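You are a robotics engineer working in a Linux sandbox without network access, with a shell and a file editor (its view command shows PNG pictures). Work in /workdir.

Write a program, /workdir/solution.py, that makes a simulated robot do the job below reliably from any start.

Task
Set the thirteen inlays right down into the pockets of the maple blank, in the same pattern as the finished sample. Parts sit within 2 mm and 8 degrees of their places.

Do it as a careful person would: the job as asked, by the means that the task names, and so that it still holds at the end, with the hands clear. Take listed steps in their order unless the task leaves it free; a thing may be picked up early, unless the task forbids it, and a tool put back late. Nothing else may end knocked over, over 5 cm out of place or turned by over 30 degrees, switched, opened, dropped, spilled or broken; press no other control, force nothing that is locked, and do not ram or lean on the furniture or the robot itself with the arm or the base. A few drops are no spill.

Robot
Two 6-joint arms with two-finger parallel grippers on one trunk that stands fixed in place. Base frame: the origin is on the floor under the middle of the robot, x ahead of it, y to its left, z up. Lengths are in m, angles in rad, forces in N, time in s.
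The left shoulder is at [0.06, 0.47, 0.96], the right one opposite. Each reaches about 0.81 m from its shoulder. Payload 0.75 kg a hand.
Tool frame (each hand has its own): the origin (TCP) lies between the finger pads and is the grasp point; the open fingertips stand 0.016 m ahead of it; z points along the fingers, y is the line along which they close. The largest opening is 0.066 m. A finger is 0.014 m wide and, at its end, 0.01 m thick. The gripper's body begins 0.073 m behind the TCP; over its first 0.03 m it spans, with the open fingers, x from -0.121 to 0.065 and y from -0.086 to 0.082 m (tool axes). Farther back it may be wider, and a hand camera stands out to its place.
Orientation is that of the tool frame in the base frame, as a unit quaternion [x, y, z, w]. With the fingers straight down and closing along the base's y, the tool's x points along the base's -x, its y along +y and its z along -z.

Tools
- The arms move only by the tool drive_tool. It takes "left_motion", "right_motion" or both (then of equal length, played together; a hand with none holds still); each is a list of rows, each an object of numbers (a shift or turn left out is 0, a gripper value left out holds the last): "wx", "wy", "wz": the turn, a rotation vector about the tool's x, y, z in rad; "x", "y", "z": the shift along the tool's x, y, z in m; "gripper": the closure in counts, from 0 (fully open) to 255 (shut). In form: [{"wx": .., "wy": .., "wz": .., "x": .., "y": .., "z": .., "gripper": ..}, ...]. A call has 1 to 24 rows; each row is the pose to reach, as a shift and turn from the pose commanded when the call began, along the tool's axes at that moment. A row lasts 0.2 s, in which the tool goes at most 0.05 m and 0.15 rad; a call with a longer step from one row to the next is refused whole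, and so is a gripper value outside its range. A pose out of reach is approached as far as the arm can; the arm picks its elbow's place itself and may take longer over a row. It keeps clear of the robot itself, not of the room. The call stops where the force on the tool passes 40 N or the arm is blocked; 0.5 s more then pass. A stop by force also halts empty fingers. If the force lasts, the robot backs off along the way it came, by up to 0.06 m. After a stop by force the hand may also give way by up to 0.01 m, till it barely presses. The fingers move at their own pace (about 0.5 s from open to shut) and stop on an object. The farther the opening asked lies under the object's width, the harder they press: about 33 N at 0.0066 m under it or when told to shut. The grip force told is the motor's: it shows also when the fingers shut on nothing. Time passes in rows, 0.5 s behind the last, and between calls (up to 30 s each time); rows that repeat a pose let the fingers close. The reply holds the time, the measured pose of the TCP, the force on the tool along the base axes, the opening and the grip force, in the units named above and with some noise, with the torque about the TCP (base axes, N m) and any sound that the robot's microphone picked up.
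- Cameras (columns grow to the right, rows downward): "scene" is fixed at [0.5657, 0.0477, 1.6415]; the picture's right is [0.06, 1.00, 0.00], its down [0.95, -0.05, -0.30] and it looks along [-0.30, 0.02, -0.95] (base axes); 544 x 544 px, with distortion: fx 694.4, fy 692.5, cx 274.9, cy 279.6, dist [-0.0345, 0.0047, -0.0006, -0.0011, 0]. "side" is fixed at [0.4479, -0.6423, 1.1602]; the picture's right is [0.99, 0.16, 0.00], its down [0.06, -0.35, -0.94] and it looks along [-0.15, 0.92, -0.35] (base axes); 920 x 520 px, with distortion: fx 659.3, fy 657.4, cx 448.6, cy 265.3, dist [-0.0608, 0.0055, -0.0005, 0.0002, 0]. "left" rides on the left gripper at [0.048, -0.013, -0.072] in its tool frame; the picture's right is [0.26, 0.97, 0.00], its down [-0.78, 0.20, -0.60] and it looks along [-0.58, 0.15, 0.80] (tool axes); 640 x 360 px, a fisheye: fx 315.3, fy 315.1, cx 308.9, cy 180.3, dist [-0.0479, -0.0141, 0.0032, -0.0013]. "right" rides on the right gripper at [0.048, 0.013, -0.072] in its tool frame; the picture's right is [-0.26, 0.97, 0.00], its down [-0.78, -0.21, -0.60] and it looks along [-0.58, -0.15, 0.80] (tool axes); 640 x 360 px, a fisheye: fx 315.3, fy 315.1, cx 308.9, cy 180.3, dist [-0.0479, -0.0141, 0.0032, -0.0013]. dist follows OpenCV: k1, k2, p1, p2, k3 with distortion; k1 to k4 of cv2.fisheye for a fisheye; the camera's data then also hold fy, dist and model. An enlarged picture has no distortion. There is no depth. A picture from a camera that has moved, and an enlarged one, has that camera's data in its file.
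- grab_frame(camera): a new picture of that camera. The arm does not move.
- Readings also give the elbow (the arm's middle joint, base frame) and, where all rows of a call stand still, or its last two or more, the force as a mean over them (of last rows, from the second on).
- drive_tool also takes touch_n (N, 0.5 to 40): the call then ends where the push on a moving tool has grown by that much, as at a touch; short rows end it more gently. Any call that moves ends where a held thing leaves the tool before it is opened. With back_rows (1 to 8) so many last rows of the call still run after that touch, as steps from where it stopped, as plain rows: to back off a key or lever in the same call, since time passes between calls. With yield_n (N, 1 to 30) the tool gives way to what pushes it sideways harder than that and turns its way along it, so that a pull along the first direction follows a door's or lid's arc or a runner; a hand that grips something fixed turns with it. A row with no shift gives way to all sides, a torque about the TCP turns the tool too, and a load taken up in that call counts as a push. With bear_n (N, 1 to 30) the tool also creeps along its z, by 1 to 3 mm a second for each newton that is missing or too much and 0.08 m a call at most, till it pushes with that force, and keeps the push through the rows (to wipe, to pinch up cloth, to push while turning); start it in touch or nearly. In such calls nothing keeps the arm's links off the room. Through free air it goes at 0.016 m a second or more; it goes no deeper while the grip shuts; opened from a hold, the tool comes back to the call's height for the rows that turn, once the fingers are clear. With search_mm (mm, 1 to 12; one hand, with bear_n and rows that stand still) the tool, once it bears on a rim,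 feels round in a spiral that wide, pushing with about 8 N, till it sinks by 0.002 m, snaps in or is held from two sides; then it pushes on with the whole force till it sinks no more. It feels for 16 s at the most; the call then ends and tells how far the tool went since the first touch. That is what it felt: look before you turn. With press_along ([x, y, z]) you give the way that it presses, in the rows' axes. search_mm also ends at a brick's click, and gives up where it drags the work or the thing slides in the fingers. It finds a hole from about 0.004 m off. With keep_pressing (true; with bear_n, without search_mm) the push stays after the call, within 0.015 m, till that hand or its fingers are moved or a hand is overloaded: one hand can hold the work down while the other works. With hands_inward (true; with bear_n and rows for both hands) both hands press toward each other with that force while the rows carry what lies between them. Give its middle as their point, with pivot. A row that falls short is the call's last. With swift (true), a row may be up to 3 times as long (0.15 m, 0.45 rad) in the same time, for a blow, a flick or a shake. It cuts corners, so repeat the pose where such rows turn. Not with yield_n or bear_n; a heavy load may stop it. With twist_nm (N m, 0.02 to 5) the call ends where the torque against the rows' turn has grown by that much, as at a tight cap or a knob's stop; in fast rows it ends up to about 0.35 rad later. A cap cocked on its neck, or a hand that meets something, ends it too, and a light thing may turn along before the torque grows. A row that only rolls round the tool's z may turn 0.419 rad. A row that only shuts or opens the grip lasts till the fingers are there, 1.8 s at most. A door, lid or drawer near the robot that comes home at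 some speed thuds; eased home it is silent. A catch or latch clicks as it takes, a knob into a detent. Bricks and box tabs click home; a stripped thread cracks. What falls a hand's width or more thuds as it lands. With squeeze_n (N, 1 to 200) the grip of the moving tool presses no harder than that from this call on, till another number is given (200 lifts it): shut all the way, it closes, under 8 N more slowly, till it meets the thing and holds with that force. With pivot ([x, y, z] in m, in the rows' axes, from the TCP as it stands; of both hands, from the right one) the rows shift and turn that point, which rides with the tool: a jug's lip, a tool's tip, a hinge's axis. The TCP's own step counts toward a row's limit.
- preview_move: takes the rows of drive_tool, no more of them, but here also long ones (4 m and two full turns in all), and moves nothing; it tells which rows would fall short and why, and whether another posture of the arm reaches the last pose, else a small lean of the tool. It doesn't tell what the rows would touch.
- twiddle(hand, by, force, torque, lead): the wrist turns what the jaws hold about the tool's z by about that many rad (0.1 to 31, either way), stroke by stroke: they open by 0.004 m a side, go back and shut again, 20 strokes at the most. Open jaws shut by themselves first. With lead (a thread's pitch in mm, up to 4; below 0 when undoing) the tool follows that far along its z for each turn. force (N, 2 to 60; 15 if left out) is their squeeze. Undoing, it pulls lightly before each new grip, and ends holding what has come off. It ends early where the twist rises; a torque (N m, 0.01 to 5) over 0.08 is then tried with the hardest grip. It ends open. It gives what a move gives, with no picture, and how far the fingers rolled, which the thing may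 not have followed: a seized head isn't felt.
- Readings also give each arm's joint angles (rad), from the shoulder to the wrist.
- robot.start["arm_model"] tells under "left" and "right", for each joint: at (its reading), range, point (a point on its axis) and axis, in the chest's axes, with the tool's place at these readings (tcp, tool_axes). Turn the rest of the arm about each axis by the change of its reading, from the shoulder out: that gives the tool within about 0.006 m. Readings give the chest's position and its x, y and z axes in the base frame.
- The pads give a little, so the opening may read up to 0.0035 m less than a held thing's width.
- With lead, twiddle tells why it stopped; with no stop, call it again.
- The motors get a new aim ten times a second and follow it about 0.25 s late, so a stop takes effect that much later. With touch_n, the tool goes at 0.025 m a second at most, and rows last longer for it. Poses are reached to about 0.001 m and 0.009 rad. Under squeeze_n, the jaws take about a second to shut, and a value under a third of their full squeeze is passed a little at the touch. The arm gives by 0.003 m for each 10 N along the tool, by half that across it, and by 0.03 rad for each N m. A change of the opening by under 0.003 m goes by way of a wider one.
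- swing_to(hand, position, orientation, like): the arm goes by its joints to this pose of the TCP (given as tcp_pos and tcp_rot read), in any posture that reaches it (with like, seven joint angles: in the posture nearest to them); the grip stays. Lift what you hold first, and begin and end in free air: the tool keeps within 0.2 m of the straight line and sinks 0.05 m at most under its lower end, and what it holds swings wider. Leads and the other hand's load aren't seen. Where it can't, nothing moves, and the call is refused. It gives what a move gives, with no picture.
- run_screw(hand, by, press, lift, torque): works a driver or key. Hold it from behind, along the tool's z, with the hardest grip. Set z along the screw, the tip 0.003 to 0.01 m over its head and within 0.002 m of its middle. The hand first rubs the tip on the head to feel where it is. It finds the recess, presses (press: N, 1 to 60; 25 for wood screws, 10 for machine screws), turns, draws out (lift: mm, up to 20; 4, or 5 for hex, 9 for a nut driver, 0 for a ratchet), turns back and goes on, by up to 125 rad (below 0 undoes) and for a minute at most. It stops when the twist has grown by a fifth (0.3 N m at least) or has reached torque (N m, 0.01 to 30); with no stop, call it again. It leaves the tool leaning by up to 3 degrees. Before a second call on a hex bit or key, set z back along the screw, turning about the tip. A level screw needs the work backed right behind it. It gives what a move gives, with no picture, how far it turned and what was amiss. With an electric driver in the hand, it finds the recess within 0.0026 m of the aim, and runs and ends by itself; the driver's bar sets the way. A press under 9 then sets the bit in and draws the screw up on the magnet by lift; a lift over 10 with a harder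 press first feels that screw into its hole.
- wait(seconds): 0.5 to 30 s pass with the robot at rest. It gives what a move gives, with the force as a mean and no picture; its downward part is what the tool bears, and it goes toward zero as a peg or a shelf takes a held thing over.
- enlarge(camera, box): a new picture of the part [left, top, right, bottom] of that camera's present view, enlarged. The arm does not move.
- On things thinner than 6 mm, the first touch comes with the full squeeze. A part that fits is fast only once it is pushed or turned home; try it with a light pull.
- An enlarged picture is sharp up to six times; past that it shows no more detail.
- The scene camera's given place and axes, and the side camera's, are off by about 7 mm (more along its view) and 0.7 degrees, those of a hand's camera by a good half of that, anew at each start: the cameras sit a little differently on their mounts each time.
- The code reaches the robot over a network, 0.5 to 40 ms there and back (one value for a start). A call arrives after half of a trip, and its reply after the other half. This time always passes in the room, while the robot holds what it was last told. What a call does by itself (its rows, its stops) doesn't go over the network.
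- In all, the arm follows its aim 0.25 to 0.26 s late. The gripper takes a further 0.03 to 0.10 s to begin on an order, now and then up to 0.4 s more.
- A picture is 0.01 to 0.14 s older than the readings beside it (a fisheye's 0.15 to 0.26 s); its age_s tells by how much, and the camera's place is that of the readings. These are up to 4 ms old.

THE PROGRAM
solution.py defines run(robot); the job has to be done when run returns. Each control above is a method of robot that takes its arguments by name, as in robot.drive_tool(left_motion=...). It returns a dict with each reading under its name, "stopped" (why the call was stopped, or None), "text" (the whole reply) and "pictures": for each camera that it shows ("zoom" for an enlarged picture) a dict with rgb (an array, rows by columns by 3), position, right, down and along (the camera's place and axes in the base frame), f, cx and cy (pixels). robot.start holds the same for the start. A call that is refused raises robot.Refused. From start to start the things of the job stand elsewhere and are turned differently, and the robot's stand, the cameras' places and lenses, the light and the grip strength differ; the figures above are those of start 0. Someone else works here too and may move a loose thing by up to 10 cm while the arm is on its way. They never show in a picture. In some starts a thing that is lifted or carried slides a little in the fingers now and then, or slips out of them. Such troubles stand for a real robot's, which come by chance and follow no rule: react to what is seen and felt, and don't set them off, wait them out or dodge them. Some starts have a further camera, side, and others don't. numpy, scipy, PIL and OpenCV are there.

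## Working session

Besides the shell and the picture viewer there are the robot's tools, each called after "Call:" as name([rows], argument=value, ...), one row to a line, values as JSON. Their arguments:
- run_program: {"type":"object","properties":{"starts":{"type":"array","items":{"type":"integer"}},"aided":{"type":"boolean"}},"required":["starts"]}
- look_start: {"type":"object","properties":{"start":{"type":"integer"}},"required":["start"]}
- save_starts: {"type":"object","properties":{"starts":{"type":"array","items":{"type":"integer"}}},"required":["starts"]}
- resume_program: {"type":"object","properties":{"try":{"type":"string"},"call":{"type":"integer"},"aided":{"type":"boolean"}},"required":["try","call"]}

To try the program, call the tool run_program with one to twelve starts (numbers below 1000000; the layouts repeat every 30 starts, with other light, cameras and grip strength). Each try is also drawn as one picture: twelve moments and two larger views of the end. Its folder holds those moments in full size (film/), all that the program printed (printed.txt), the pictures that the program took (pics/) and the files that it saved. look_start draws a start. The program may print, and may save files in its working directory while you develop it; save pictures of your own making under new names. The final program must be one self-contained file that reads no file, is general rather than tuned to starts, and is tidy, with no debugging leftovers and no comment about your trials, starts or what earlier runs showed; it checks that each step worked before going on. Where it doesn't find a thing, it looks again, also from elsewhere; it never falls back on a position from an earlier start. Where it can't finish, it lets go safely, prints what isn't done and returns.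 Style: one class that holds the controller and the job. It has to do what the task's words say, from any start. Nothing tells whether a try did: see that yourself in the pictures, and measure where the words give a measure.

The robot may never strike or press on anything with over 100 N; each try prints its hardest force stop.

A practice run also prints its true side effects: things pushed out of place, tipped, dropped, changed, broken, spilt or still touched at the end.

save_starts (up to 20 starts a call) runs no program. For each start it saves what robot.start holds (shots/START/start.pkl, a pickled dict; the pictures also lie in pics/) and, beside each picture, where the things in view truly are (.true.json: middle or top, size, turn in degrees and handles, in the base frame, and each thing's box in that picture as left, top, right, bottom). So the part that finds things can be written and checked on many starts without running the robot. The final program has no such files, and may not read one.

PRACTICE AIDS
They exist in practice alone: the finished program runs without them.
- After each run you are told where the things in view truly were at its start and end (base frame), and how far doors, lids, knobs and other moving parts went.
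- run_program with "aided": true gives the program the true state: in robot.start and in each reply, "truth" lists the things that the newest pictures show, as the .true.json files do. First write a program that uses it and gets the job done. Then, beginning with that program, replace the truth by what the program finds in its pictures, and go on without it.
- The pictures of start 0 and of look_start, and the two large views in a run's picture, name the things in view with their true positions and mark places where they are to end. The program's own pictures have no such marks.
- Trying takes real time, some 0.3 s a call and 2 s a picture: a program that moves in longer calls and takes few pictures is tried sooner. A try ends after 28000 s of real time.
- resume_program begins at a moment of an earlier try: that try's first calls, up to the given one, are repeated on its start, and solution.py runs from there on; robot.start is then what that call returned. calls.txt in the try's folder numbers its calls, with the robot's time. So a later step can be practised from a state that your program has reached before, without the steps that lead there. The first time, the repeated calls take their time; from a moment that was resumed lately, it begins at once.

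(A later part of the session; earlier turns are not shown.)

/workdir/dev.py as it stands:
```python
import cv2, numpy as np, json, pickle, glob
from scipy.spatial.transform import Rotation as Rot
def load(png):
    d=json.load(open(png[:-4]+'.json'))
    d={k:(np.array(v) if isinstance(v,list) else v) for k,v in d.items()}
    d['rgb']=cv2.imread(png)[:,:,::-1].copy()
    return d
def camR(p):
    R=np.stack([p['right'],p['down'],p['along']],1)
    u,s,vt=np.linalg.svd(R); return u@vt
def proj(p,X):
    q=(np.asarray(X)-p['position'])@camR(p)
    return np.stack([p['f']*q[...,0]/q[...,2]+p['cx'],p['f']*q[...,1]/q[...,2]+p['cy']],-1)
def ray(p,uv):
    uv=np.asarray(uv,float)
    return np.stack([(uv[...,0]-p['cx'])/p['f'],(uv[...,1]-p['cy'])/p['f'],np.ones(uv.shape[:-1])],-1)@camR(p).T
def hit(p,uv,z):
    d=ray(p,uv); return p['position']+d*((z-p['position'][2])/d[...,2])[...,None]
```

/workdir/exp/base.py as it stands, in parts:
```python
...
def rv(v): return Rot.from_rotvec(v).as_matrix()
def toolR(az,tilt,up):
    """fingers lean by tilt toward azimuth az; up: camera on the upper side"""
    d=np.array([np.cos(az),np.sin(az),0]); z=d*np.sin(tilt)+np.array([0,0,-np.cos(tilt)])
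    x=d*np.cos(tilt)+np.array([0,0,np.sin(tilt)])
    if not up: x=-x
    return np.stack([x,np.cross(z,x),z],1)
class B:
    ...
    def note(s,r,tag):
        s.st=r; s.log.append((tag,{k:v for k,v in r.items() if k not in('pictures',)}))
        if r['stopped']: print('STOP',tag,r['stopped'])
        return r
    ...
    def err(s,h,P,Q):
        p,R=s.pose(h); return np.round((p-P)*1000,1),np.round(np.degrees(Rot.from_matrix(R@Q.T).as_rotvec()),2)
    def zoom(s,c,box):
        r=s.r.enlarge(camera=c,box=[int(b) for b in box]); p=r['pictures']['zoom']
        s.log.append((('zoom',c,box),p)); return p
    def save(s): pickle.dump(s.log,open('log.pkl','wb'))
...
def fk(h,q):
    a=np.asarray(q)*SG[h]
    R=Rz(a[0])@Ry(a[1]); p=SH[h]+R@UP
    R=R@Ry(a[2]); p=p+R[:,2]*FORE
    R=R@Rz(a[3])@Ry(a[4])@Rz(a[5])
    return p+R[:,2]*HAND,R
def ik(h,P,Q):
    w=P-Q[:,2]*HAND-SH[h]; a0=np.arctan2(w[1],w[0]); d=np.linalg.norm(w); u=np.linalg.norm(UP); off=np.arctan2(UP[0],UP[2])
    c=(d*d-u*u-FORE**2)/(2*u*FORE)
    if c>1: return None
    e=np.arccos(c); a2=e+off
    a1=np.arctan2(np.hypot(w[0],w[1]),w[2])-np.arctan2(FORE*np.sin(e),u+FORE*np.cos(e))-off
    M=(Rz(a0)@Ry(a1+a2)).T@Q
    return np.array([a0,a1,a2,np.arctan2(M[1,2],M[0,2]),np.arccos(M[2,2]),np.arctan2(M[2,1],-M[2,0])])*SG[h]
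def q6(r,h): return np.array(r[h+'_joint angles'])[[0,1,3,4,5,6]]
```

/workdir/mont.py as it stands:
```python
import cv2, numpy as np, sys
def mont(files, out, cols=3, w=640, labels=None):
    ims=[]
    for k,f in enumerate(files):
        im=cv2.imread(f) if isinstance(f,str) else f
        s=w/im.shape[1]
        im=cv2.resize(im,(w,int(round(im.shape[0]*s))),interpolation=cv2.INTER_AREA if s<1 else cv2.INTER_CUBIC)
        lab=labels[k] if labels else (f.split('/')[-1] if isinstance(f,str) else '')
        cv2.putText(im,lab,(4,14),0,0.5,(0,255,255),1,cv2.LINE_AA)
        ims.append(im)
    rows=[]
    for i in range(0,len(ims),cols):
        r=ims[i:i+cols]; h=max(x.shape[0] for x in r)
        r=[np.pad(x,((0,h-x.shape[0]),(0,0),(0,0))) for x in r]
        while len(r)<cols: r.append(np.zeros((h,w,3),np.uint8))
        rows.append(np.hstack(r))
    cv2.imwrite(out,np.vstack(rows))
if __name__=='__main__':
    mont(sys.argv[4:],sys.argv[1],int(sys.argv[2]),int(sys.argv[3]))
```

```bash
cd /workdir; cat >> exp/base.py <<'EOF'
class J(B):
    """tracks the command in joint space"""
    def __init__(s,robot): B.__init__(s,robot); s.c={}
    def jswing(s,h,q):
        P,Q=fk(h,q); r=s.r.swing_to(hand=h,position=P.tolist(),orientation=Rot.from_matrix(Q).as_quat().tolist(),like=np.insert(q,2,0).tolist())
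        s.c[h]=np.array(q); return s.note(r,('j',h,np.array(q)))
    def jrows(s,h,qs,g=None,**k):
        P,Q=fk(h,s.c[h]); rows=[]
        for q in qs:
            p,R=fk(h,q); rows.append(dict(zip(('x','y','z','wx','wy','wz'),map(float,np.r_[Q.T@(p-P),Rot.from_matrix(Q.T@R).as_rotvec()]))))
            if g is not None: rows[-1]['gripper']=g
        s.c[h]=np.array(qs[-1]); return s.note(s.r.drive_tool(**{h+'_motion':rows},**k),('j',h,s.c[h].copy()))
    def jwait(s,h,t): return s.note(s.r.wait(seconds=t),('j',h,s.c[h].copy()))
EOF
cat > exp/e2.py <<'EOF'
def run(robot):
    b=J(robot); h='left'
    t0=time.time()
    b.jswing('right',ik('right',np.array([0.25,-0.40,1.0]),toolR(0,0,False)))
    Q=toolR(0,0.6,False); q0=ik(h,np.array([0.50,0.08,0.95]),Q)
    b.jswing(h,q0)
    for t in (2,5,10,20,30): b.jwait(h,t)
    S=np.array([1,1,-1,1,1,1.]); c=0
    for d in [1]*8+[-1]*16+[1]*8:
        c+=d; b.jrows(h,[q0+S*c*0.007])
    for t in (2,5,10,20): b.jwait(h,t)
    for sgn in (1,-1,1,-1):
        b.jrows(h,[q0+S*a*sgn for a in (0.02,0.04,0.04,0.0,-0.033,-0.033,0,0.027,0.027,-0.021,-0.021,0.016,0.016,-0.011,-0.011,0.007,0.007,-0.003,0)])
        b.jwait(h,5)
    for sgn in (1,-1,1,-1):
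        b.jrows(h,[q0+S*a*sgn for a in (0.025,0.05,0.075,0.075,0.05,0.025,0)])
        b.jwait(h,1); b.jwait(h,5)
    print('time',time.time()-t0, time.strftime('%T'))
    b.save()
EOF
cat exp/base.py exp/e2.py > solution.py; (for i in $(seq 1 12); do sleep 8; top -bn1 | head -12 | tail -6 | cut -c1-100; done > /tmp/top.txt &)
```

```text
(no output)
```

Call:
run_program(starts=[0,14,7])

```text
start 0: the program ran to its end; ended at 212 s after 63 calls; force stops 0; side effects: none; picture: runs/005_start0/film.png
truly, at the start (base frame, m): red arrow inlay middle [0.491, 0.116, 0.753], turned -89.0 degrees; black dot inlay middle [0.428, 0.087, 0.753], turned 86.0 degrees; teal bar inlay middle [0.497, -0.043, 0.752], turned 112.0 degrees; purple diamond inlay middle [0.428, -0.069, 0.753], turned 100.0 degrees; black bar inlay middle [0.373, 0.195, 0.746], turned 6.0 degrees; red dot inlay middle [0.473, 0.061, 0.753], turned 91.0 degrees; teal lozenge inlay middle [0.366, 0.012, 0.746], turned -81.0 degrees; red dot inlay middle [0.473, -0.095, 0.753], turned 82.0 degrees; black bar inlay middle [0.379, -0.107, 0.746], turned 77.0 degrees; purple diamond inlay middle [0.391, 0.119, 0.746], turned -174.0 degrees; teal bar inlay middle [0.473, 0.009, 0.753], turned -10.0 degrees; black dot inlay middle [0.415, -0.027, 0.753], turned 159.0 degrees; red arrow inlay middle [0.505, 0.219, 0.747], turned 112.0 degrees; green cue tip middle [0.412, 0.319, 0.761], turned -90.0 degrees; white ferrule middle [0.46, 0.319, 0.759], turned -90.0 degrees; felt-topped inlay board middle [0.451, 0.035, 0.743], turned -90.0 degrees
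truly, at the end (base frame, m): red arrow inlay middle [0.491, 0.116, 0.753], turned -89.0 degrees; black dot inlay middle [0.428, 0.087, 0.753], turned 86.0 degrees; teal bar inlay middle [0.497, -0.043, 0.752], turned 112.0 degrees; purple diamond inlay middle [0.428, -0.069, 0.753], turned 100.0 degrees; black bar inlay middle [0.373, 0.195, 0.746], turned 6.0 degrees; red dot inlay middle [0.473, 0.061, 0.753], turned 91.0 degrees; teal lozenge inlay middle [0.366, 0.012, 0.746], turned -81.0 degrees; red dot inlay middle [0.473, -0.095, 0.753], turned 82.0 degrees; black bar inlay middle [0.379, -0.107, 0.746], turned 77.0 degrees; purple diamond inlay middle [0.391, 0.119, 0.746], turned -174.0 degrees; teal bar inlay middle [0.473, 0.009, 0.753], turned -10.0 degrees; black dot inlay middle [0.415, -0.027, 0.753], turned 159.0 degrees; red arrow inlay middle [0.505, 0.219, 0.747], turned 112.0 degrees; pocketed maple blank middle [0.553, 0.035, 0.764], turned -90.0 degrees; felt-topped inlay board middle [0.451, 0.035, 0.743], turned -90.0 degrees; finished inlay sample middle [0.65, 0.083, 0.774], turned -96.0 degrees
time 93.52402091026306 06:36:53

start 14: the program ran to its end; ended at 211 s after 63 calls; force stops 0; side effects: none; picture: runs/005_start14/film.png
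truly, at the start (base frame, m): red arrow inlay middle [0.524, 0.126, 0.753], turned -100.0 degrees; black dot inlay middle [0.479, 0.1, 0.753], turned 87.0 degrees; teal bar inlay middle [0.559, -0.049, 0.744], turned 172.0 degrees; purple diamond inlay middle [0.481, -0.056, 0.753], turned 101.0 degrees; black bar inlay middle [0.43, 0.22, 0.746], turned 27.0 degrees; red dot inlay middle [0.524, 0.074, 0.753], turned 92.0 degrees; teal lozenge inlay middle [0.423, 0.114, 0.746], turned -155.0 degrees; red dot inlay middle [0.485, -0.163, 0.746], turned 77.0 degrees; black bar inlay middle [0.422, -0.155, 0.746], turned -36.0 degrees; purple diamond inlay middle [0.442, 0.168, 0.748], turned -100.0 degrees; teal bar inlay middle [0.525, 0.022, 0.753], turned -9.0 degrees; black dot inlay middle [0.48, -0.004, 0.753], turned 88.0 degrees; red arrow inlay middle [0.499, 0.215, 0.753], turned -42.0 degrees; felt-topped inlay board middle [0.503, 0.048, 0.743], turned -89.0 degrees; pocketed maple blank middle [0.603, 0.035, 0.764], turned -90.0 degrees; green cue tip middle [0.462, 0.319, 0.761], turned -90.0 degrees
truly, at the end (base frame, m): red arrow inlay middle [0.524, 0.126, 0.753], turned -100.0 degrees; black dot inlay middle [0.479, 0.1, 0.753], turned 87.0 degrees; teal bar inlay middle [0.559, -0.049, 0.744], turned 172.0 degrees; purple diamond inlay middle [0.481, -0.056, 0.753], turned 101.0 degrees; black bar inlay middle [0.43, 0.22, 0.746], turned 27.0 degrees; red dot inlay middle [0.524, 0.074, 0.753], turned 92.0 degrees; teal lozenge inlay middle [0.423, 0.114, 0.746], turned -155.0 degrees; red dot inlay middle [0.485, -0.163, 0.746], turned 77.0 degrees; black bar inlay middle [0.422, -0.155, 0.746], turned -36.0 degrees; purple diamond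 inlay middle [0.442, 0.168, 0.748], turned -100.0 degrees; teal bar inlay middle [0.525, 0.022, 0.753], turned -9.0 degrees; black dot inlay middle [0.48, -0.004, 0.753], turned 88.0 degrees; red arrow inlay middle [0.499, 0.215, 0.753], turned -42.0 degrees; felt-topped inlay board middle [0.503, 0.048, 0.743], turned -89.0 degrees; pocketed maple blank middle [0.603, 0.035, 0.764], turned -90.0 degrees; finished inlay sample middle [0.724, 0.032, 0.774], turned -79.0 degrees
time 90.60959053039551 06:36:53

start 7: the program ran to its end; ended at 212 s after 63 calls; force stops 0; side effects: none; picture: runs/005_start7/film.png
truly, at the start (base frame, m): red arrow inlay middle [0.523, 0.063, 0.753], turned -101.0 degrees; black dot inlay middle [0.492, 0.046, 0.753], turned 133.0 degrees; teal bar inlay middle [0.527, -0.112, 0.753], turned -134.0 degrees; purple diamond inlay middle [0.478, -0.119, 0.753], turned 100.0 degrees; black bar inlay middle [0.425, 0.175, 0.746], turned -95.0 degrees; red dot inlay middle [0.523, 0.011, 0.753], turned 91.0 degrees; teal lozenge inlay middle [0.421, -0.008, 0.746], turned -57.0 degrees; red dot inlay middle [0.523, -0.145, 0.753], turned 82.0 degrees; black bar inlay middle [0.437, -0.214, 0.746], turned -160.0 degrees; purple diamond inlay middle [0.418, 0.069, 0.746], turned -48.0 degrees; teal bar inlay middle [0.523, -0.041, 0.753], turned -10.0 degrees; black dot inlay middle [0.445, -0.069, 0.746], turned -86.0 degrees; red arrow inlay middle [0.523, 0.115, 0.753], turned -86.0 degrees; green cue tip middle [0.462, 0.269, 0.761], turned -90.0 degrees; white ferrule middle [0.51, 0.269, 0.759], turned -90.0 degrees; blue cue tip middle [0.462, 0.323, 0.761], turned -90.0 degrees
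truly, at the end (base frame, m): red arrow inlay middle [0.523, 0.063, 0.753], turned -101.0 degrees; black dot inlay middle [0.492, 0.046, 0.753], turned 133.0 degrees; teal bar inlay middle [0.527, -0.112, 0.753], turned -134.0 degrees; purple diamond inlay middle [0.478, -0.119, 0.753], turned 100.0 degrees; black bar inlay middle [0.425, 0.175, 0.746], turned -95.0 degrees; red dot inlay middle [0.523, 0.011, 0.753], turned 91.0 degrees; teal lozenge inlay middle [0.421, -0.008, 0.746], turned -57.0 degrees; red dot inlay middle [0.523, -0.145, 0.753], turned 82.0 degrees; black bar inlay middle [0.437, -0.214, 0.746], turned -160.0 degrees; purple diamond inlay middle [0.418, 0.069, 0.746], turned -48.0 degrees; teal bar inlay middle [0.523, -0.041, 0.753], turned -10.0 degrees; black dot inlay middle [0.445, -0.069, 0.746], turned -86.0 degrees; red arrow inlay middle [0.523, 0.115, 0.753], turned -86.0 degrees; felt-topped inlay board middle [0.501, -0.015, 0.743], turned -90.0 degrees; pocketed maple blank middle [0.603, -0.015, 0.764], turned -90.0 degrees; finished inlay sample middle [0.672, 0.016, 0.774], turned -91.0 degrees
time 90.56965923309326 06:36:50
```

```bash
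cd /workdir; sed -n 13,24p /tmp/top.txt; ls runs; python3 -c "
exec(open('exp/base.py').read())
import glob
Ls=[pickle.load(open(f,'rb')) for f in sorted(glob.glob('runs/*/log.pkl'))[-3:]]
for rs in list(zip(*Ls))[1:]:
    q0=Ls[0][1][0][2]
    print('%5.1f %4d'%(rs[0][1]['clock'],round((rs[0][0][2]-q0)[0]*1000)),*[' '.join('%3d'%x for x in ((q6(r,'left')-t[2])*1000).round(0))+' |' for t,r in rs])
"
```

```text
  PID USER      PR  NI    VIRT    RES    SHR S  %CPU  %MEM     TIME+ COMMAND
 1381 agent     20   0  402296  88144  44912 S  64.2   2.2   0:00.79 python3.13
 1196 root      20   0       0      0      0 I   4.9   0.0   0:00.67 kdamond.0
    1 root      10 -10   64484  13060   9188 S   0.0   0.3   0:03.82 process_a+
    2 root      20   0       0      0      0 S   0.0   0.0   0:00.00 kthreadd
    3 root      20   0       0      0      0 S   0.0   0.0   0:00.00 pool_work+
  PID USER      PR  NI    VIRT    RES    SHR S  %CPU  %MEM     TIME+ COMMAND
  434 root      20   0   22764  17036   5544 S   9.8   0.4   0:07.67 python3.13
    1 root      10 -10   65144  13372   9188 S   0.0   0.3   0:03.87 process_a+
    2 root      20   0       0      0      0 S   0.0   0.0   0:00.00 kthreadd
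    3 root      20   0       0      0      0 S   0.0   0.0   0:00.00 pool_work+
    4 root       0 -20       0      0      0 I   0.0   0.0   0:00.00 kworker/R+
003_start0
004_start0
005_start0
005_start14
005_start7
  3.5    0   0   9  20  12   6  -9 |   0  11  15  12   9 -11 |  -2  11  13  10   8  -7 |
  6.0    0   0  11  15  10   6  -7 |   0  13  15  10   4 -11 |  -2  13  11   9   2  -6 |
 11.5    0   0  13  11  10   6  -7 |   0  13  11  10   4 -11 |  -2  13   9   9   2  -6 |
 22.1    0   0  15   8  10   4  -7 |   0  15   9  10   4  -9 |  -2  15   8   9   2  -4 |
 42.6    0   0  18   6   9   4  -6 |   0  18   8   9   2  -7 |   0  18   6   9   2  -4 |
 73.1    0   0  20   4   9   4  -6 |  -2  20   6   9   2  -7 |   0  20   6   7   2  -2 |
 73.8    7  -4  13  11   0   1  -4 |  -7  13  13   3  -5 -11 |  -2  13  13  -2  -5   0 |
 74.6   14  -4  13  15   0   4  -9 |  -4  15  11   0   6  -7 |  -4  11  18  -2  -1  -2 |
 75.3   21  -4  11  16  -4  -1  -4 |  -6  16   9   3   2 -13 |  -4   8  22  -2  -5  -4 |
 76.2   28  -6  13  18   0  -3  -9 |  -7  13  13   3  -1  -9 |  -4  11  15   3   0  -7 |
 76.9   35  -7  11  18   5  -3 -14 |  -2   9  20  -4  -7  -4 |  -4   9  20   5  -5  -9 |
 77.6   42  -6  15  16   0  -5  -2 |  -6   9  20   2  -3  -4 |  -4   9  20   2  -1  -2 |
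 78.4   49  -7  13  15   3  -3  -7 |  -6  11  18   7  -3  -6 |  -4  11  18   2  -3  -4 |
 79.1   56  -7   9  20   5  -5 -13 |  -6  13  16   2  -3  -8 |  -4   8  22   0  -5  -8 |
 79.8   49   0  18  11   9   6  -4 |   1  21   9   3   2  -1 |   3  16  11   5   2  -1 |
 80.6   42   5  25   4   5   7   3 |   3  28   2   7   6   6 |   5  23   4   7   9   6 |
 81.3   35   5  32   1   5   2   3 |   3  35  -5   7   7   3 |   5  30  -3   5   7   1 |
 82.1   28   5  37  -5   7   9   5 |   1  41  -1  12   4  -2 |   3  37  -5  12  11  -2 |
 82.8   21   5  41  -3   9   7   0 |   1  43  -5  12   7   0 |   5  43  -6  10  11   3 |
 83.5   14   3  39  -5  14   7   1 |   5  36   9   3  -5   1 |   3  41  -6  12  11  -2 |
 84.3    7   5  41  -3   7   4   3 |   1  37   4   9   1   1 |   1  37   2   9   2   0 |
 85.0    0   5  41  -3   7   4   0 |   5  39   2   7   2   5 |   5  43  -3   9   9   5 |
 85.8   -7   3  39  -3  10   4   1 |   3  37   2   5   4   1 |   3  43  -8  14  13  -6 |
 86.5  -14   5  43  -8  16   9  -6 |   3  43  -3  12   9   0 |   3  37  -1  14   4  -2 |
 87.3  -21   3  39  -3  10   6   0 |   3  44  -6   9   9   1 |   3  39  -3  12   8  -2 |
 88.1  -28   1  43  -8  14   9 -11 |   3  41  -3  10   6  -4 |   5  41  -5   9  11   1 |
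 88.8  -35   3  43  -7   9   8  -4 |   5  39  -1   7   8   3 |   3  43  -8  14  11  -6 |
 89.6  -42   7  41  -7   4   8   1 |   3  37   0   9   6   3 |   3  41  -3   9   6  -4 |
 90.4  -49   2  44 -10   9   6   0 |   3  36   2   9   6   1 |   3  39  -3  11   9   0 |
 91.1  -56   2  48 -15  14  13 -11 |   3  36   2   9   6   2 |   3  39   0   9   8   3 |
 92.0  -49  -5  41  -7   5   2 -12 |  -4  29   9   7  -1  -5 |  -4  32   7  -2   1   0 |
 92.8  -42  -9  32   2   5   2  -9 |  -7  22  16   2  -5 -12 |  -2  23  14  -2   2  -2 |
 93.5  -35  -5  25   9   2  -1  -6 |  -5  15  20   2  -3  -6 |  -5  16  16  -2   2  -7 |
 94.3  -28  -5  18  16   2   2  -7 |  -7   8  23   7  -5  -6 |  -7   9  14   5  -1 -11 |
 95.0  -21  -7  11  20   5  -5  -9 |  -4   6  27   0 -10  -6 |  -7   8  20   5  -5 -13 |
 95.8  -14  -7   8  23   0  -5  -7 |  -2   6  28  -5  -8   1 |  -6  11  14   3   2  -7 |
 96.6   -7  -6   9  20   3   2  -7 |  -7  11  18   7  -1  -6 |  -6  11  13   5   2  -9 |
 97.3    0  -6   6  23   2  -3  -6 |  -6  13  16   2  -3  -7 |  -6  13  13   5   1 -13 |
 99.8    0  -6   6  21   2  -3  -6 |  -6  13  15   2  -3  -7 |  -4  13  11   7   1 -11 |
105.4    0  -4   8  20   2  -3  -6 |  -4  15  13   3  -3  -7 |  -4  15   9   7   1 -11 |
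115.9    0  -4   9  16   2  -3  -4 |  -4  16   9   3  -1  -6 |  -2  16   6   7   1 -11 |
136.4    0  -2  13  15   2  -1  -4 |  -2  18   8   3  -1  -6 |  -2  18   4   7   1  -9 |
140.8    0   1  22  11   7   1  -2 |   3  16  18   5  -1   3 |   3  25  11   9   2  -7 |
146.3    0   1  22  11   7   1  -2 |   3  18  15   5  -1   3 |   3  25   9   9   6  -4 |
150.6    0   0  29   9   5   6  -4 |  -2  25   6   3  -1  -6 |  -4  25  11   3   4   0 |
156.2    0   0  29   4   5   6  -4 |   0  25   6   2   1  -6 |  -2  25   8   3   4   0 |
160.5    0   0  20  13   3  -6   0 |   3  20  18   7   1   0 |   1  22  11   5   2  -6 |
166.0    0   0  20  11   7  -1  -2 |   1  20  16   7   1   0 |   1  22  11   3   2  -4 |
170.4    0  -2  23  16   5  -3   0 |  -6  18  16   7   1  -9 |  -4  27   4   7   1  -6 |
175.9    0  -2  22  16   3  -3   0 |  -4  18  15   7   1  -7 |  -4  25   6   5   1  -4 |
177.8    0   1  30  16   5  -5   8 |   3  34  15   2  -3  15 |  -2  41  -3  12   6  -4 |
179.4    0   1  29  20   5  -6   8 |   3  32  15   2  -3  14 |  -2  39  -3  10   6  -4 |
184.9    0   1  25  21   5  -6   8 |   3  30  16   2  -3  14 |  -2  37  -1   9   6  -6 |
186.8    0  -6  13  16   3  -1  -7 |  -4   4  34  -7 -10  -4 |   1   9  21  -2  -1  -2 |
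188.4    0  -6  13  15   5   1  -7 |  -4   6  30  -7 -10  -2 |   1   9  20   2  -1  -2 |
193.9    0  -4  15  11   5   1  -7 |  -2   8  27  -7 -10  -2 |   1  11  16   3  -1  -2 |
195.8    0   0  39  -5  14   9  -6 |   3  43   1   5   6   8 |   1  36   6   7   1   5 |
197.3    0   0  37  -3  14   8  -6 |   3  41   2   5   4   8 |   1  36   6   7   1   5 |
202.9    0   0  36  -1  14   8  -7 |   3  39   4   5   4   8 |   1  32   8   7   1   5 |
204.8    0  -7   9  25   2  -6  -9 |  -4   8  23   2  -5  -7 |  -4   8  20   3  -3  -7 |
206.3    0  -7   9  21   7  -5  -9 |  -4   9  21   2  -5  -6 |  -4   8  18   5  -1  -7 |
211.9    0  -7  11  18   7  -5  -9 |  -4  11  18   2  -5  -6 |  -4   9  16   5  -1  -7 |
```

```bash
cd /workdir; python3 -c "
exec(open('exp/base.py').read())
import glob
Ls=[pickle.load(open(f,'rb')) for f in sorted(glob.glob('runs/005*/log.pkl'))]
for L in Ls:
    seg=[(t,r) for t,r in L if 83<r['clock']<91.5]
    E=np.array([q6(r,'left')-t[2] for t,r in seg]); m=E.mean(0)
    print(m*1000, E.std(0)*1000)
    for t,r in seg:
        p,R=fk('left',q6(r,'left')-m); P,Q=fk('left',t[2]); p0,R0=fk('left',q6(r,'left'))
        print(((p-P)*1000).round(1),(Rot.from_matrix(R@Q.T).as_rotvec()*1000).round(1),' tcpread-fk',((r['left_tcp_pos']-p0)*1000).round(1),(Rot.from_matrix(Rot.from_quat(r['left_tcp_rot']).as_matrix()@R0.T).as_rotvec()*1000).round(1))
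"
```

```text
[ 3.6139 41.7816 -6.7308  9.9568  6.9761 -1.9452] [1.6713 2.5745 3.5768 3.5489 2.6096 4.715 ]
[-0.4  0.2  0.8] [-5.2  1.9  4.1]  tcpread-fk [-0.2  0.8 -0.5] [ 1.3 -0.4 -0.6]
[-0.4 -0.3 -0.3] [-1.1 -2.3  0.8]  tcpread-fk [-0.4  0.2  0.6] [-0.2 -0.4 -4.3]
[-0.4 -0.3 -0.3] [ 0.5 -2.3 -1.7]  tcpread-fk [ 0.4 -0.3  0. ] [-0.2 -2.9  1.3]
[-0.   0.3  0.6] [-3.4 -1.3  1.7]  tcpread-fk [-0.8  0.9  0.1] [-0.6  0.7 -0.8]
[-1.2 -1.  -0.7] [-0.4  4.9 -2.3]  tcpread-fk [-1.  -0.4  1.3] [ 1.4 -1.7  1.1]
[-0.2  0.7  0.5] [-1.4 -0.4  1.8]  tcpread-fk [-0.9  0.5 -0.3] [-2.3  1.8 -1.6]
[ 0.6  1.  -0.5] [ 3.8  3.4 -2.7]  tcpread-fk [-0.2  0.1  0.8] [-0.7 -0.2  1.7]
[ 0.4  0.4 -0.4] [ 3.  -0.1 -0.6]  tcpread-fk [0.3 0.2 1. ] [-2.3 -1.  -0.5]
[-0.5 -1.   1.2] [ 1.8 -5.1 -1.6]  tcpread-fk [0.1 1.1 0.2] [2.  1.5 2.4]
[1.3 0.1 0.3] [-2.3 -2.4  2.5]  tcpread-fk [-0.4  1.3 -0.2] [-1.4  0.7  0.7]
[ 1.   0.1 -1. ] [ 5.2  3.9 -1.3]  tcpread-fk [-0.8  0.1  0.6] [-3.2  2.4 -0.8]
[ 3.4321 38.5089  0.5419  7.684   4.6124  1.6911] [1.1499 2.7394 3.8398 2.3531 3.9333 2.1359]
[-0.4 -0.6 -0.5] [ 0.5 -4.8 -7.7]  tcpread-fk [0.  0.9 0.6] [1.2 0.2 3.2]
[ 0.6  0.9 -0.1] [-1.9 -0.   0.5]  tcpread-fk [-0.5 -0.9 -0.3] [-0.4 -2.6  2.6]
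[-0.5 -0.9 -0.4] [-2.2 -1.  -0.1]  tcpread-fk [-0.7  0.5  0.6] [ 1.6 -1.3 -1.9]
[0.4 0.5 0.8] [ 1.3 -2.9 -0.9]  tcpread-fk [-0.4 -0.2  0.4] [ 0.3 -0.1  0.2]
[-0.1 -0.  -1.7] [1.8 5.4 2.3]  tcpread-fk [-1.6 -0.7  1. ] [-0.3 -1.9 -2.4]
[ 0.7 -0.3 -0.9] [1.6 1.8 2.5]  tcpread-fk [0.9 0.4 1.4] [-0.9 -0.8 -0. ]
[ 0.4 -0.4 -0.2] [ 1.8  1.1 -2.8]  tcpread-fk [-1.   1.1  0.5] [-0.6 -0.3  4.1]
[-0.5 -0.4  0.3] [ 1.  -0.1  1.2]  tcpread-fk [0.2 0.2 0.1] [0.9 1.1 3.2]
[0.  0.2 1.1] [-2.5 -0.3  2.6]  tcpread-fk [-0.1 -0.7  1.5] [ 2.6 -1.3 -0.1]
[-0.3  0.5  0.9] [-0.6  0.3  1. ]  tcpread-fk [0.1 0.9 1.2] [ 0.6 -2.   0.3]
[-0.3  0.5  0.9] [-1.2  0.3  1.8]  tcpread-fk [-1.  -0.2  0.6] [-1.5 -2.  -0.5]
[ 3.2503 40.1452 -3.6399 10.684   8.2488 -0.7634] [1.0285 2.1359 2.9959 2.1086 3.1413 3.2979]
[0.1 0.  0.3] [0.4 0.8 1. ]  tcpread-fk [-1.   0.9  0.4] [ 0.  -2.   4.1]
[0.8 0.9 0.4] [-2.3 -3.2 -0.4]  tcpread-fk [-0.5  0.6  0.2] [ 1.   0.2 -0.8]
[-0.6 -0.4 -1.6] [0.7 0.8 3.2]  tcpread-fk [-0.7 -0.5  0.6] [ 0.6 -1.6  1.1]
[ 0.  -0.1 -0.4] [ 2.9  3.2 -0.8]  tcpread-fk [-0.7  0.5  2.1] [-2.  -2.2  1.5]
[-0.3 -0.5  1. ] [-5.1 -0.5 -2.1]  tcpread-fk [-0.8 -0.2 -0.6] [ 2.7 -0.3  0.1]
[-0.1  0.   0.5] [-1.  -0.  -0.5]  tcpread-fk [-0.3  0.3  0.7] [ 0.3  1.2 -0.2]
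[-0.4 -0.4  0.2] [ 1.3 -0.8  0.9]  tcpread-fk [-1.   0.5  0.5] [-1.1 -2.4  1.6]
[ 0.2 -0.4 -0.3] [ 1.5  2.2 -1.7]  tcpread-fk [-0.7  1.   0.5] [-0.3 -1.6  1. ]
[ 0.4 -0.1 -0.3] [ 2.3 -1.8 -3.8]  tcpread-fk [-1.7  0.   1.6] [ 0.9 -2.1  2.4]
[-0.   0.3  0.5] [-0.8 -0.3  1.4]  tcpread-fk [-0.9  0.3  1. ] [ 0.7 -3.5 -1. ]
[-0.2  0.7 -0.4] [ 0.2 -0.2  2.8]  tcpread-fk [-0.2 -0.1  1. ] [-1.7  0.1  0.3]
```

```bash
cd /workdir; cat > exp/e3.py <<'EOF'
def run(robot):
    b=J(robot); h='left'
    def E(tag): print(tag,((q6(b.st,h)-b.c[h])*1000).round(0),b.err(h,*fk(h,b.c[h]))[0])
    def line(P,Q,g=None,n=3,hold=0):
        p,R=fk(h,b.c[h]); w=Rot.from_matrix(Q@R.T).as_rotvec()
        n=max(n,int(np.ceil(np.linalg.norm(w)/0.1)),int(np.ceil(np.linalg.norm(P-p)/0.035)))
        b.jrows(h,[ik(h,p+(P-p)*t,rv(w*t)@R) for t in list(np.arange(1,n+1)/n)+[1]*hold],g=g)
    b.jswing('right',ik('right',np.array([0.25,-0.40,1.0]),toolR(0,0,False)))
    Q=toolR(0,0.3,False); P=np.array([0.45,0.14,0.90])
    b.jswing(h,ik(h,P,Q)); E('swing')
    line(P-[0,0,0.09],Q); E('down')
    b.zoom(h,[130,0,490,360]); b.zoom(h,[170,40,430,240])
    for g in (100,210,255):
        line(P-[0,0,0.09],Q,g=g,n=1,hold=2); E('g%d %.4f'%(g,b.st[h+'_opening']))
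        b.zoom(h,[130,0,490,360]); b.zoom(h,[250,70,370,190])
    b.zoom('side',[420,200,620,380])
    line(P,Q); E('up')
    b.jswing(h,ik(h,P+[0,0.03,0],Q)); E('swing')
    b.jswing(h,ik(h,P,Q)); E('swing')
    line(P,Q,g=0,n=1,hold=2); E('open')
    line(P-[0,0,0.09],Q); E('down')
    line(P,Q); E('up')
    # lying arrow, close
    Q=toolR(0.3,0.2,False); P=np.array([0.515,0.222,0.79])
    line(P+[0,0,0.1],Q); line(P,Q); E('arrow'); b.zoom(h,[250,40,370,160])
    line(P+[0,0,0.1],Q)
    # blank from many postures
    for (y,az,tilt,z,up) in [(0.16,0,0.3,0.85,0),(0.16,-1.4,0.3,0.85,0),(0.16,-0.6,0.7,0.84,0),(0.16,0.6,0.6,0.85,0),(0.06,0,0.7,0.84,0),(0.06,-0.7,0.45,0.86,0),(0.06,-1.3,0.7,0.85,0),(0.0,-0.7,0.7,0.85,0),(0.13,-0.6,0.4,0.90,0),(0.13,-0.2,0.5,0.83,0)]:
        Q=toolR(az,tilt,up); cam=Q@np.array([-0.048+0.008,0.013,0.088]); cam/=np.linalg.norm(cam)
        P=np.array([0.553,y,0.788])-cam*(z-0.788)/-cam[2]-Q[:,2]*0.016
        if ik(h,P,Q) is None: print('no',y,az); continue
        line(P,Q); E('cal'); b.zoom(h,[190,0,430,200])
    b.save()
EOF
cat exp/base.py exp/e3.py > solution.py
```

```text
(no output)
```

Call:
run_program(starts=[0,30,60])

```text
start 0: the program ran to its end; ended at 40 s after 45 calls; force stops 0; side effects: none; picture: runs/006_start0/film.png
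truly, at the start (base frame, m): red arrow inlay middle [0.491, 0.116, 0.753], turned -89.0 degrees; black dot inlay middle [0.428, 0.087, 0.753], turned 86.0 degrees; teal bar inlay middle [0.497, -0.043, 0.752], turned 112.0 degrees; purple diamond inlay middle [0.428, -0.069, 0.753], turned 100.0 degrees; black bar inlay middle [0.373, 0.195, 0.746], turned 6.0 degrees; red dot inlay middle [0.473, 0.061, 0.753], turned 91.0 degrees; teal lozenge inlay middle [0.366, 0.012, 0.746], turned -81.0 degrees; red dot inlay middle [0.473, -0.095, 0.753], turned 82.0 degrees; black bar inlay middle [0.379, -0.107, 0.746], turned 77.0 degrees; purple diamond inlay middle [0.391, 0.119, 0.746], turned -174.0 degrees; teal bar inlay middle [0.473, 0.009, 0.753], turned -10.0 degrees; black dot inlay middle [0.415, -0.027, 0.753], turned 159.0 degrees; red arrow inlay middle [0.505, 0.219, 0.747], turned 112.0 degrees; green cue tip middle [0.412, 0.319, 0.761], turned -90.0 degrees; white ferrule middle [0.46, 0.319, 0.759], turned -90.0 degrees; felt-topped inlay board middle [0.451, 0.035, 0.743], turned -90.0 degrees
truly, at the end (base frame, m): red arrow inlay middle [0.491, 0.116, 0.753], turned -89.0 degrees; black dot inlay middle [0.428, 0.087, 0.753], turned 86.0 degrees; teal bar inlay middle [0.497, -0.043, 0.752], turned 112.0 degrees; purple diamond inlay middle [0.428, -0.069, 0.753], turned 100.0 degrees; black bar inlay middle [0.373, 0.195, 0.746], turned 6.0 degrees; red dot inlay middle [0.473, 0.061, 0.753], turned 91.0 degrees; teal lozenge inlay middle [0.366, 0.012, 0.746], turned -81.0 degrees; red dot inlay middle [0.473, -0.095, 0.753], turned 82.0 degrees; black bar inlay middle [0.379, -0.107, 0.746], turned 77.0 degrees; purple diamond inlay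 middle [0.391, 0.119, 0.746], turned -174.0 degrees; teal bar inlay middle [0.473, 0.009, 0.753], turned -10.0 degrees; black dot inlay middle [0.415, -0.027, 0.753], turned 159.0 degrees; red arrow inlay middle [0.505, 0.219, 0.747], turned 112.0 degrees; orange tip clamp middle [0.51, 0.319, 0.773], turned -90.0 degrees; white ferrule middle [0.46, 0.319, 0.759], turned -90.0 degrees; orange tip clamp middle [0.51, 0.373, 0.773], turned -90.0 degrees
swing [ 3. 10. -1. 11.  3. -6.] [-2.9 -2.2 -4.6]
down [-0.  8. -6.  7. 16. -8.] [-1.6  1.7 -0.9]
g100 0.0400 [-0.  8. -6.  6. 18. -8.] [-1.3  2.2 -0.9]
g210 0.0118 [ -2.   8.  -8.  13.  19. -19.] [-2.3  1.8 -2.5]
g255 0.0000 [ -2.   8.  -8.  11.  23. -19.] [-3.   3.4 -2.7]
up [ -2.  32.   6.   2.  13. -12.] [ -3.7   4.9 -17.6]
swing [ -1.  39. -21.   5.  19.  -9.] [  0.2   0.9 -11.4]
swing [ -7.  11.   1.  11.  15. -20.] [-2.5  4.6 -6.4]
open [ -7.  11.  -1.   6.  10. -17.] [ 0.5  3.3 -5.1]
down [ -7.   8. -16.   9.  16. -19.] [3.2 2.5 0.6]
up [-7. 25. 25.  2. -3. -3.] [ -5.1   8.5 -19.6]
arrow [ -4. -13. -25.   6.  28. -26.] [ 5.3 -1.8 14.9]
cal [ -2.  15. -23.   3.  22.  -2.] [ 3.4  0.9 -1.2]
cal [ 4.  8.  4. -5. 13. 13.] [-5.5  1.2 -5.2]
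cal [  -0.   21.  -12. -474.   16.  474.] [-1.4  0.2 -8.5]
cal [ -374.  -547.  1123.  1065. -1293. -2187.] [-26.4 130.4 -19.4]
cal [ -465.  -379.   719.  1281.  -817. -2018.] [  9.6 170.8  -8.3]
cal [ -401.   -28.    60.   510.   240. -1298.] [ 33.8 136.9  -4.7]
cal [-276.  428. -790. -276.  821. -307.] [ 75.8 108.2  -5.5]
cal [ -572.   -49.   122.  1468.   504. -2360.] [ 29.6 165.7  -9.4]
cal [ -498.   153.  -219.   448.   317. -1323.] [ 86.  141.7  -5.4]
cal [ -420.   -55.    98.   887.   -64. -1682.] [ 53.  121.4   0.4]

start 30: the program ran to its end; ended at 42 s after 45 calls; force stops 0; side effects: none; picture: runs/006_start30/film.png
truly, at the start (base frame, m): red arrow inlay middle [0.491, 0.116, 0.753], turned -89.0 degrees; black dot inlay middle [0.428, 0.087, 0.753], turned 86.0 degrees; teal bar inlay middle [0.497, -0.043, 0.752], turned 112.0 degrees; purple diamond inlay middle [0.428, -0.069, 0.753], turned 100.0 degrees; black bar inlay middle [0.373, 0.195, 0.746], turned 6.0 degrees; red dot inlay middle [0.473, 0.061, 0.753], turned 91.0 degrees; teal lozenge inlay middle [0.366, 0.012, 0.746], turned -81.0 degrees; red dot inlay middle [0.473, -0.095, 0.753], turned 82.0 degrees; black bar inlay middle [0.379, -0.107, 0.746], turned 77.0 degrees; purple diamond inlay middle [0.391, 0.119, 0.746], turned -174.0 degrees; teal bar inlay middle [0.473, 0.009, 0.753], turned -10.0 degrees; black dot inlay middle [0.415, -0.027, 0.753], turned 159.0 degrees; red arrow inlay middle [0.505, 0.219, 0.747], turned 112.0 degrees; green cue tip middle [0.412, 0.319, 0.761], turned -90.0 degrees; white ferrule middle [0.46, 0.319, 0.759], turned -90.0 degrees; orange tip clamp middle [0.51, 0.319, 0.773], turned -90.0 degrees
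truly, at the end (base frame, m): red arrow inlay middle [0.491, 0.116, 0.753], turned -89.0 degrees; black dot inlay middle [0.428, 0.087, 0.753], turned 86.0 degrees; teal bar inlay middle [0.497, -0.043, 0.752], turned 112.0 degrees; purple diamond inlay middle [0.428, -0.069, 0.753], turned 100.0 degrees; black bar inlay middle [0.373, 0.195, 0.746], turned 6.0 degrees; red dot inlay middle [0.473, 0.061, 0.753], turned 91.0 degrees; teal lozenge inlay middle [0.366, 0.012, 0.746], turned -81.0 degrees; red dot inlay middle [0.473, -0.095, 0.753], turned 82.0 degrees; black bar inlay middle [0.379, -0.107, 0.746], turned 77.0 degrees; purple diamond inlay middle [0.391, 0.119, 0.746], turned -174.0 degrees; teal bar inlay middle [0.473, 0.009, 0.753], turned -10.0 degrees; black dot inlay middle [0.415, -0.027, 0.753], turned 159.0 degrees; red arrow inlay middle [0.505, 0.219, 0.747], turned 112.0 degrees; orange tip clamp middle [0.51, 0.319, 0.773], turned -90.0 degrees; white ferrule middle [0.46, 0.319, 0.759], turned -90.0 degrees; orange tip clamp middle [0.51, 0.373, 0.773], turned -90.0 degrees
swing [ -4.  11.  -3.   9.  18. -10.] [-0.8  3.5 -6.3]
down [ -4.   5.  -9.  13.  14. -13.] [ 0.8  1.4 -0. ]
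g100 0.0399 [-2.  8. -8.  4. 14. -5.] [-0.1  1.1 -1.2]
g210 0.0120 [-0.  8. -8.  6. 19. -5.] [-0.6  1.4 -2.5]
g255 0.0000 [-0. 10. -8.  6. 16. -5.] [-0.4  1.1 -2.6]
up [ 1. 36.  4. -3. 11.  6.] [ -3.7   3.8 -18.5]
swing [  8.  35. -18.   2.  20.   6.] [ -2.5  -2.2 -11.9]
swing [ 3. 10.  1.  8. 17. -6.] [-3.6  1.1 -5.1]
open [ 3. 13. -3.  8. 18. -5.] [-3.7  1.1 -6.6]
down [  3.   6. -13.  13.  16. -13.] [-1.2 -2.  -0.4]
up [ 3. 38.  3.  6. 10. -3.] [ -5.2   2.2 -19.4]
arrow [  2.   8.  -8.   4.   9. -10.] [-1.7  0.  -1.8]
cal [ -6.  12. -14.   5.  22.  -2.] [-0.4  3.4 -1.8]
cal [ 6.  7.  8. -7.  8. 13.] [-4.9  0.7 -5.9]
cal [  -5.   19.  -12. -396.   23.  389.] [-1.3  2.2 -8.8]
cal [ -378.  -549.  1123.  1135. -1295. -2255.] [-25.1 132.4 -17.8]
cal [ -471.  -380.   717.  1338.  -813. -2086.] [ 11.1 172.5  -6.7]
cal [ -399.   -21.    52.   507.   241. -1293.] [ 33.9 134.4  -5. ]
cal [-275.  433. -802. -279.  821. -297.] [ 78.1 106.2  -5.3]
cal [ -569.   -54.   123.  1470.   500. -2357.] [ 28.9 164.9  -8.2]
cal [ -498.   150.  -216.   450.   319. -1323.] [ 84.3 142.   -4.3]
cal [ -420.   -59.   110.   889.   -73. -1684.] [ 50.8 122.9  -1. ]

start 60: the program ran to its end; ended at 40 s after 45 calls; force stops 0; side effects: none; picture: runs/006_start60/film.png
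truly, at the start (base frame, m): red arrow inlay middle [0.491, 0.116, 0.753], turned -89.0 degrees; black dot inlay middle [0.428, 0.087, 0.753], turned 86.0 degrees; teal bar inlay middle [0.497, -0.044, 0.752], turned 111.0 degrees; purple diamond inlay middle [0.428, -0.069, 0.753], turned 100.0 degrees; black bar inlay middle [0.373, 0.195, 0.746], turned 6.0 degrees; red dot inlay middle [0.473, 0.061, 0.753], turned 91.0 degrees; teal lozenge inlay middle [0.366, 0.012, 0.746], turned -81.0 degrees; red dot inlay middle [0.473, -0.095, 0.753], turned 82.0 degrees; black bar inlay middle [0.378, -0.107, 0.746], turned 76.0 degrees; purple diamond inlay middle [0.391, 0.118, 0.746], turned -174.0 degrees; teal bar inlay middle [0.473, 0.009, 0.753], turned -10.0 degrees; black dot inlay middle [0.415, -0.027, 0.753], turned 159.0 degrees; red arrow inlay middle [0.505, 0.219, 0.747], turned 112.0 degrees; felt-topped inlay board middle [0.451, 0.035, 0.743], turned -90.0 degrees; green cue tip middle [0.412, 0.319, 0.761], turned -90.0 degrees; white ferrule middle [0.46, 0.319, 0.759], turned -90.0 degrees
truly, at the end (base frame, m): red arrow inlay middle [0.491, 0.116, 0.753], turned -89.0 degrees; black dot inlay middle [0.428, 0.087, 0.753], turned 86.0 degrees; teal bar inlay middle [0.497, -0.044, 0.752], turned 111.0 degrees; purple diamond inlay middle [0.428, -0.069, 0.753], turned 100.0 degrees; black bar inlay middle [0.373, 0.195, 0.746], turned 6.0 degrees; red dot inlay middle [0.473, 0.061, 0.753], turned 91.0 degrees; teal lozenge inlay middle [0.366, 0.012, 0.746], turned -81.0 degrees; red dot inlay middle [0.473, -0.095, 0.753], turned 82.0 degrees; black bar inlay middle [0.378, -0.107, 0.746], turned 76.0 degrees; purple diamond inlay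 middle [0.391, 0.118, 0.746], turned -174.0 degrees; teal bar inlay middle [0.473, 0.009, 0.753], turned -10.0 degrees; black dot inlay middle [0.415, -0.027, 0.753], turned 159.0 degrees; red arrow inlay middle [0.505, 0.219, 0.747], turned 112.0 degrees; orange tip clamp middle [0.51, 0.319, 0.773], turned -90.0 degrees; white ferrule middle [0.46, 0.319, 0.759], turned -90.0 degrees; orange tip clamp middle [0.51, 0.373, 0.773], turned -90.0 degrees
swing [-6.  8. 18. 11.  6. -8.] [-5.1  6.3 -9.5]
down [ -6.  10.  -1.  11.  12. -10.] [-1.5  4.6 -5.1]
g100 0.0399 [ -6.  10.  -2.  11.  12. -10.] [-1.6  4.5 -5.2]
g210 0.0120 [ -6.  10.  -2.  11.  12. -10.] [-1.6  4.4 -5.2]
g255 0.0001 [ -6.  10.  -2.  11.  16. -12.] [-1.9  4.6 -5.3]
up [-6. 39. -4.  8. 17. -6.] [ -2.2   3.3 -19. ]
swing [  6.  35. -16.   7.  17.   5.] [ -3.5  -3.  -13. ]
swing [-0. 10.  6.  8. 11. -6.] [-4.5  3.3 -6.2]
open [-0. 11.  1.  6. 15. -3.] [-3.6  2.  -5.7]
down [  1.  10. -16.   6.  19.  -5.] [-0.3  0.2  0.7]
up [ 1. 38.  4. -1. 11.  9.] [ -4.7   3.8 -20.1]
arrow [  7.  13. -16.   1.  19.  -1.] [-2.7 -2.2 -1.2]
cal [ -4.   6. -12.   9.  15.  -3.] [0.9 1.6 0.4]
cal [  6.  10.  -1. -10.  19.  18.] [-5.5 -0.2 -5.2]
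cal [  -3.   21.   -9. -378.   13.  378.] [-0.   2.4 -8.7]
cal [ -379.  -549.  1127.  1168. -1297. -2290.] [-25.1 132.7 -19.6]
cal [ -471.  -379.   720.  1387.  -815. -2124.] [  9.8 172.2  -9.1]
cal [ -399.   -22.    57.   510.   236. -1296.] [ 34.1 134.3  -5.7]
cal [-275.  440. -810. -274.  830. -295.] [ 78.  106.2  -6.3]
cal [ -567.   -56.   132.  1479.   493. -2369.] [ 27.7 163.9  -7.5]
cal [ -500.   148.  -212.   453.   315. -1333.] [ 84.  143.2  -5.4]
cal [ -420.   -55.   105.   882.   -66. -1678.] [ 49.9 122.6  -1.5]
```

```bash
cd /workdir; P=runs/006_start0/pics; ls $P | grep zoom.png | tr '\n' ' '; python3 mont.py pics/a.png 3 640 $(ls $P/0*_zoom.png | head -9)
```

```text
005_zoom.png 006_zoom.png 008_zoom.png 009_zoom.png 011_zoom.png 012_zoom.png 014_zoom.png 015_zoom.png 016_zoom.png 027_zoom.png 031_zoom.png 033_zoom.png 036_zoom.png 038_zoom.png 040_zoom.png 042_zoom.png 045_zoom.png 047_zoom.png 049_zoom.png 052_zoom.png 
```

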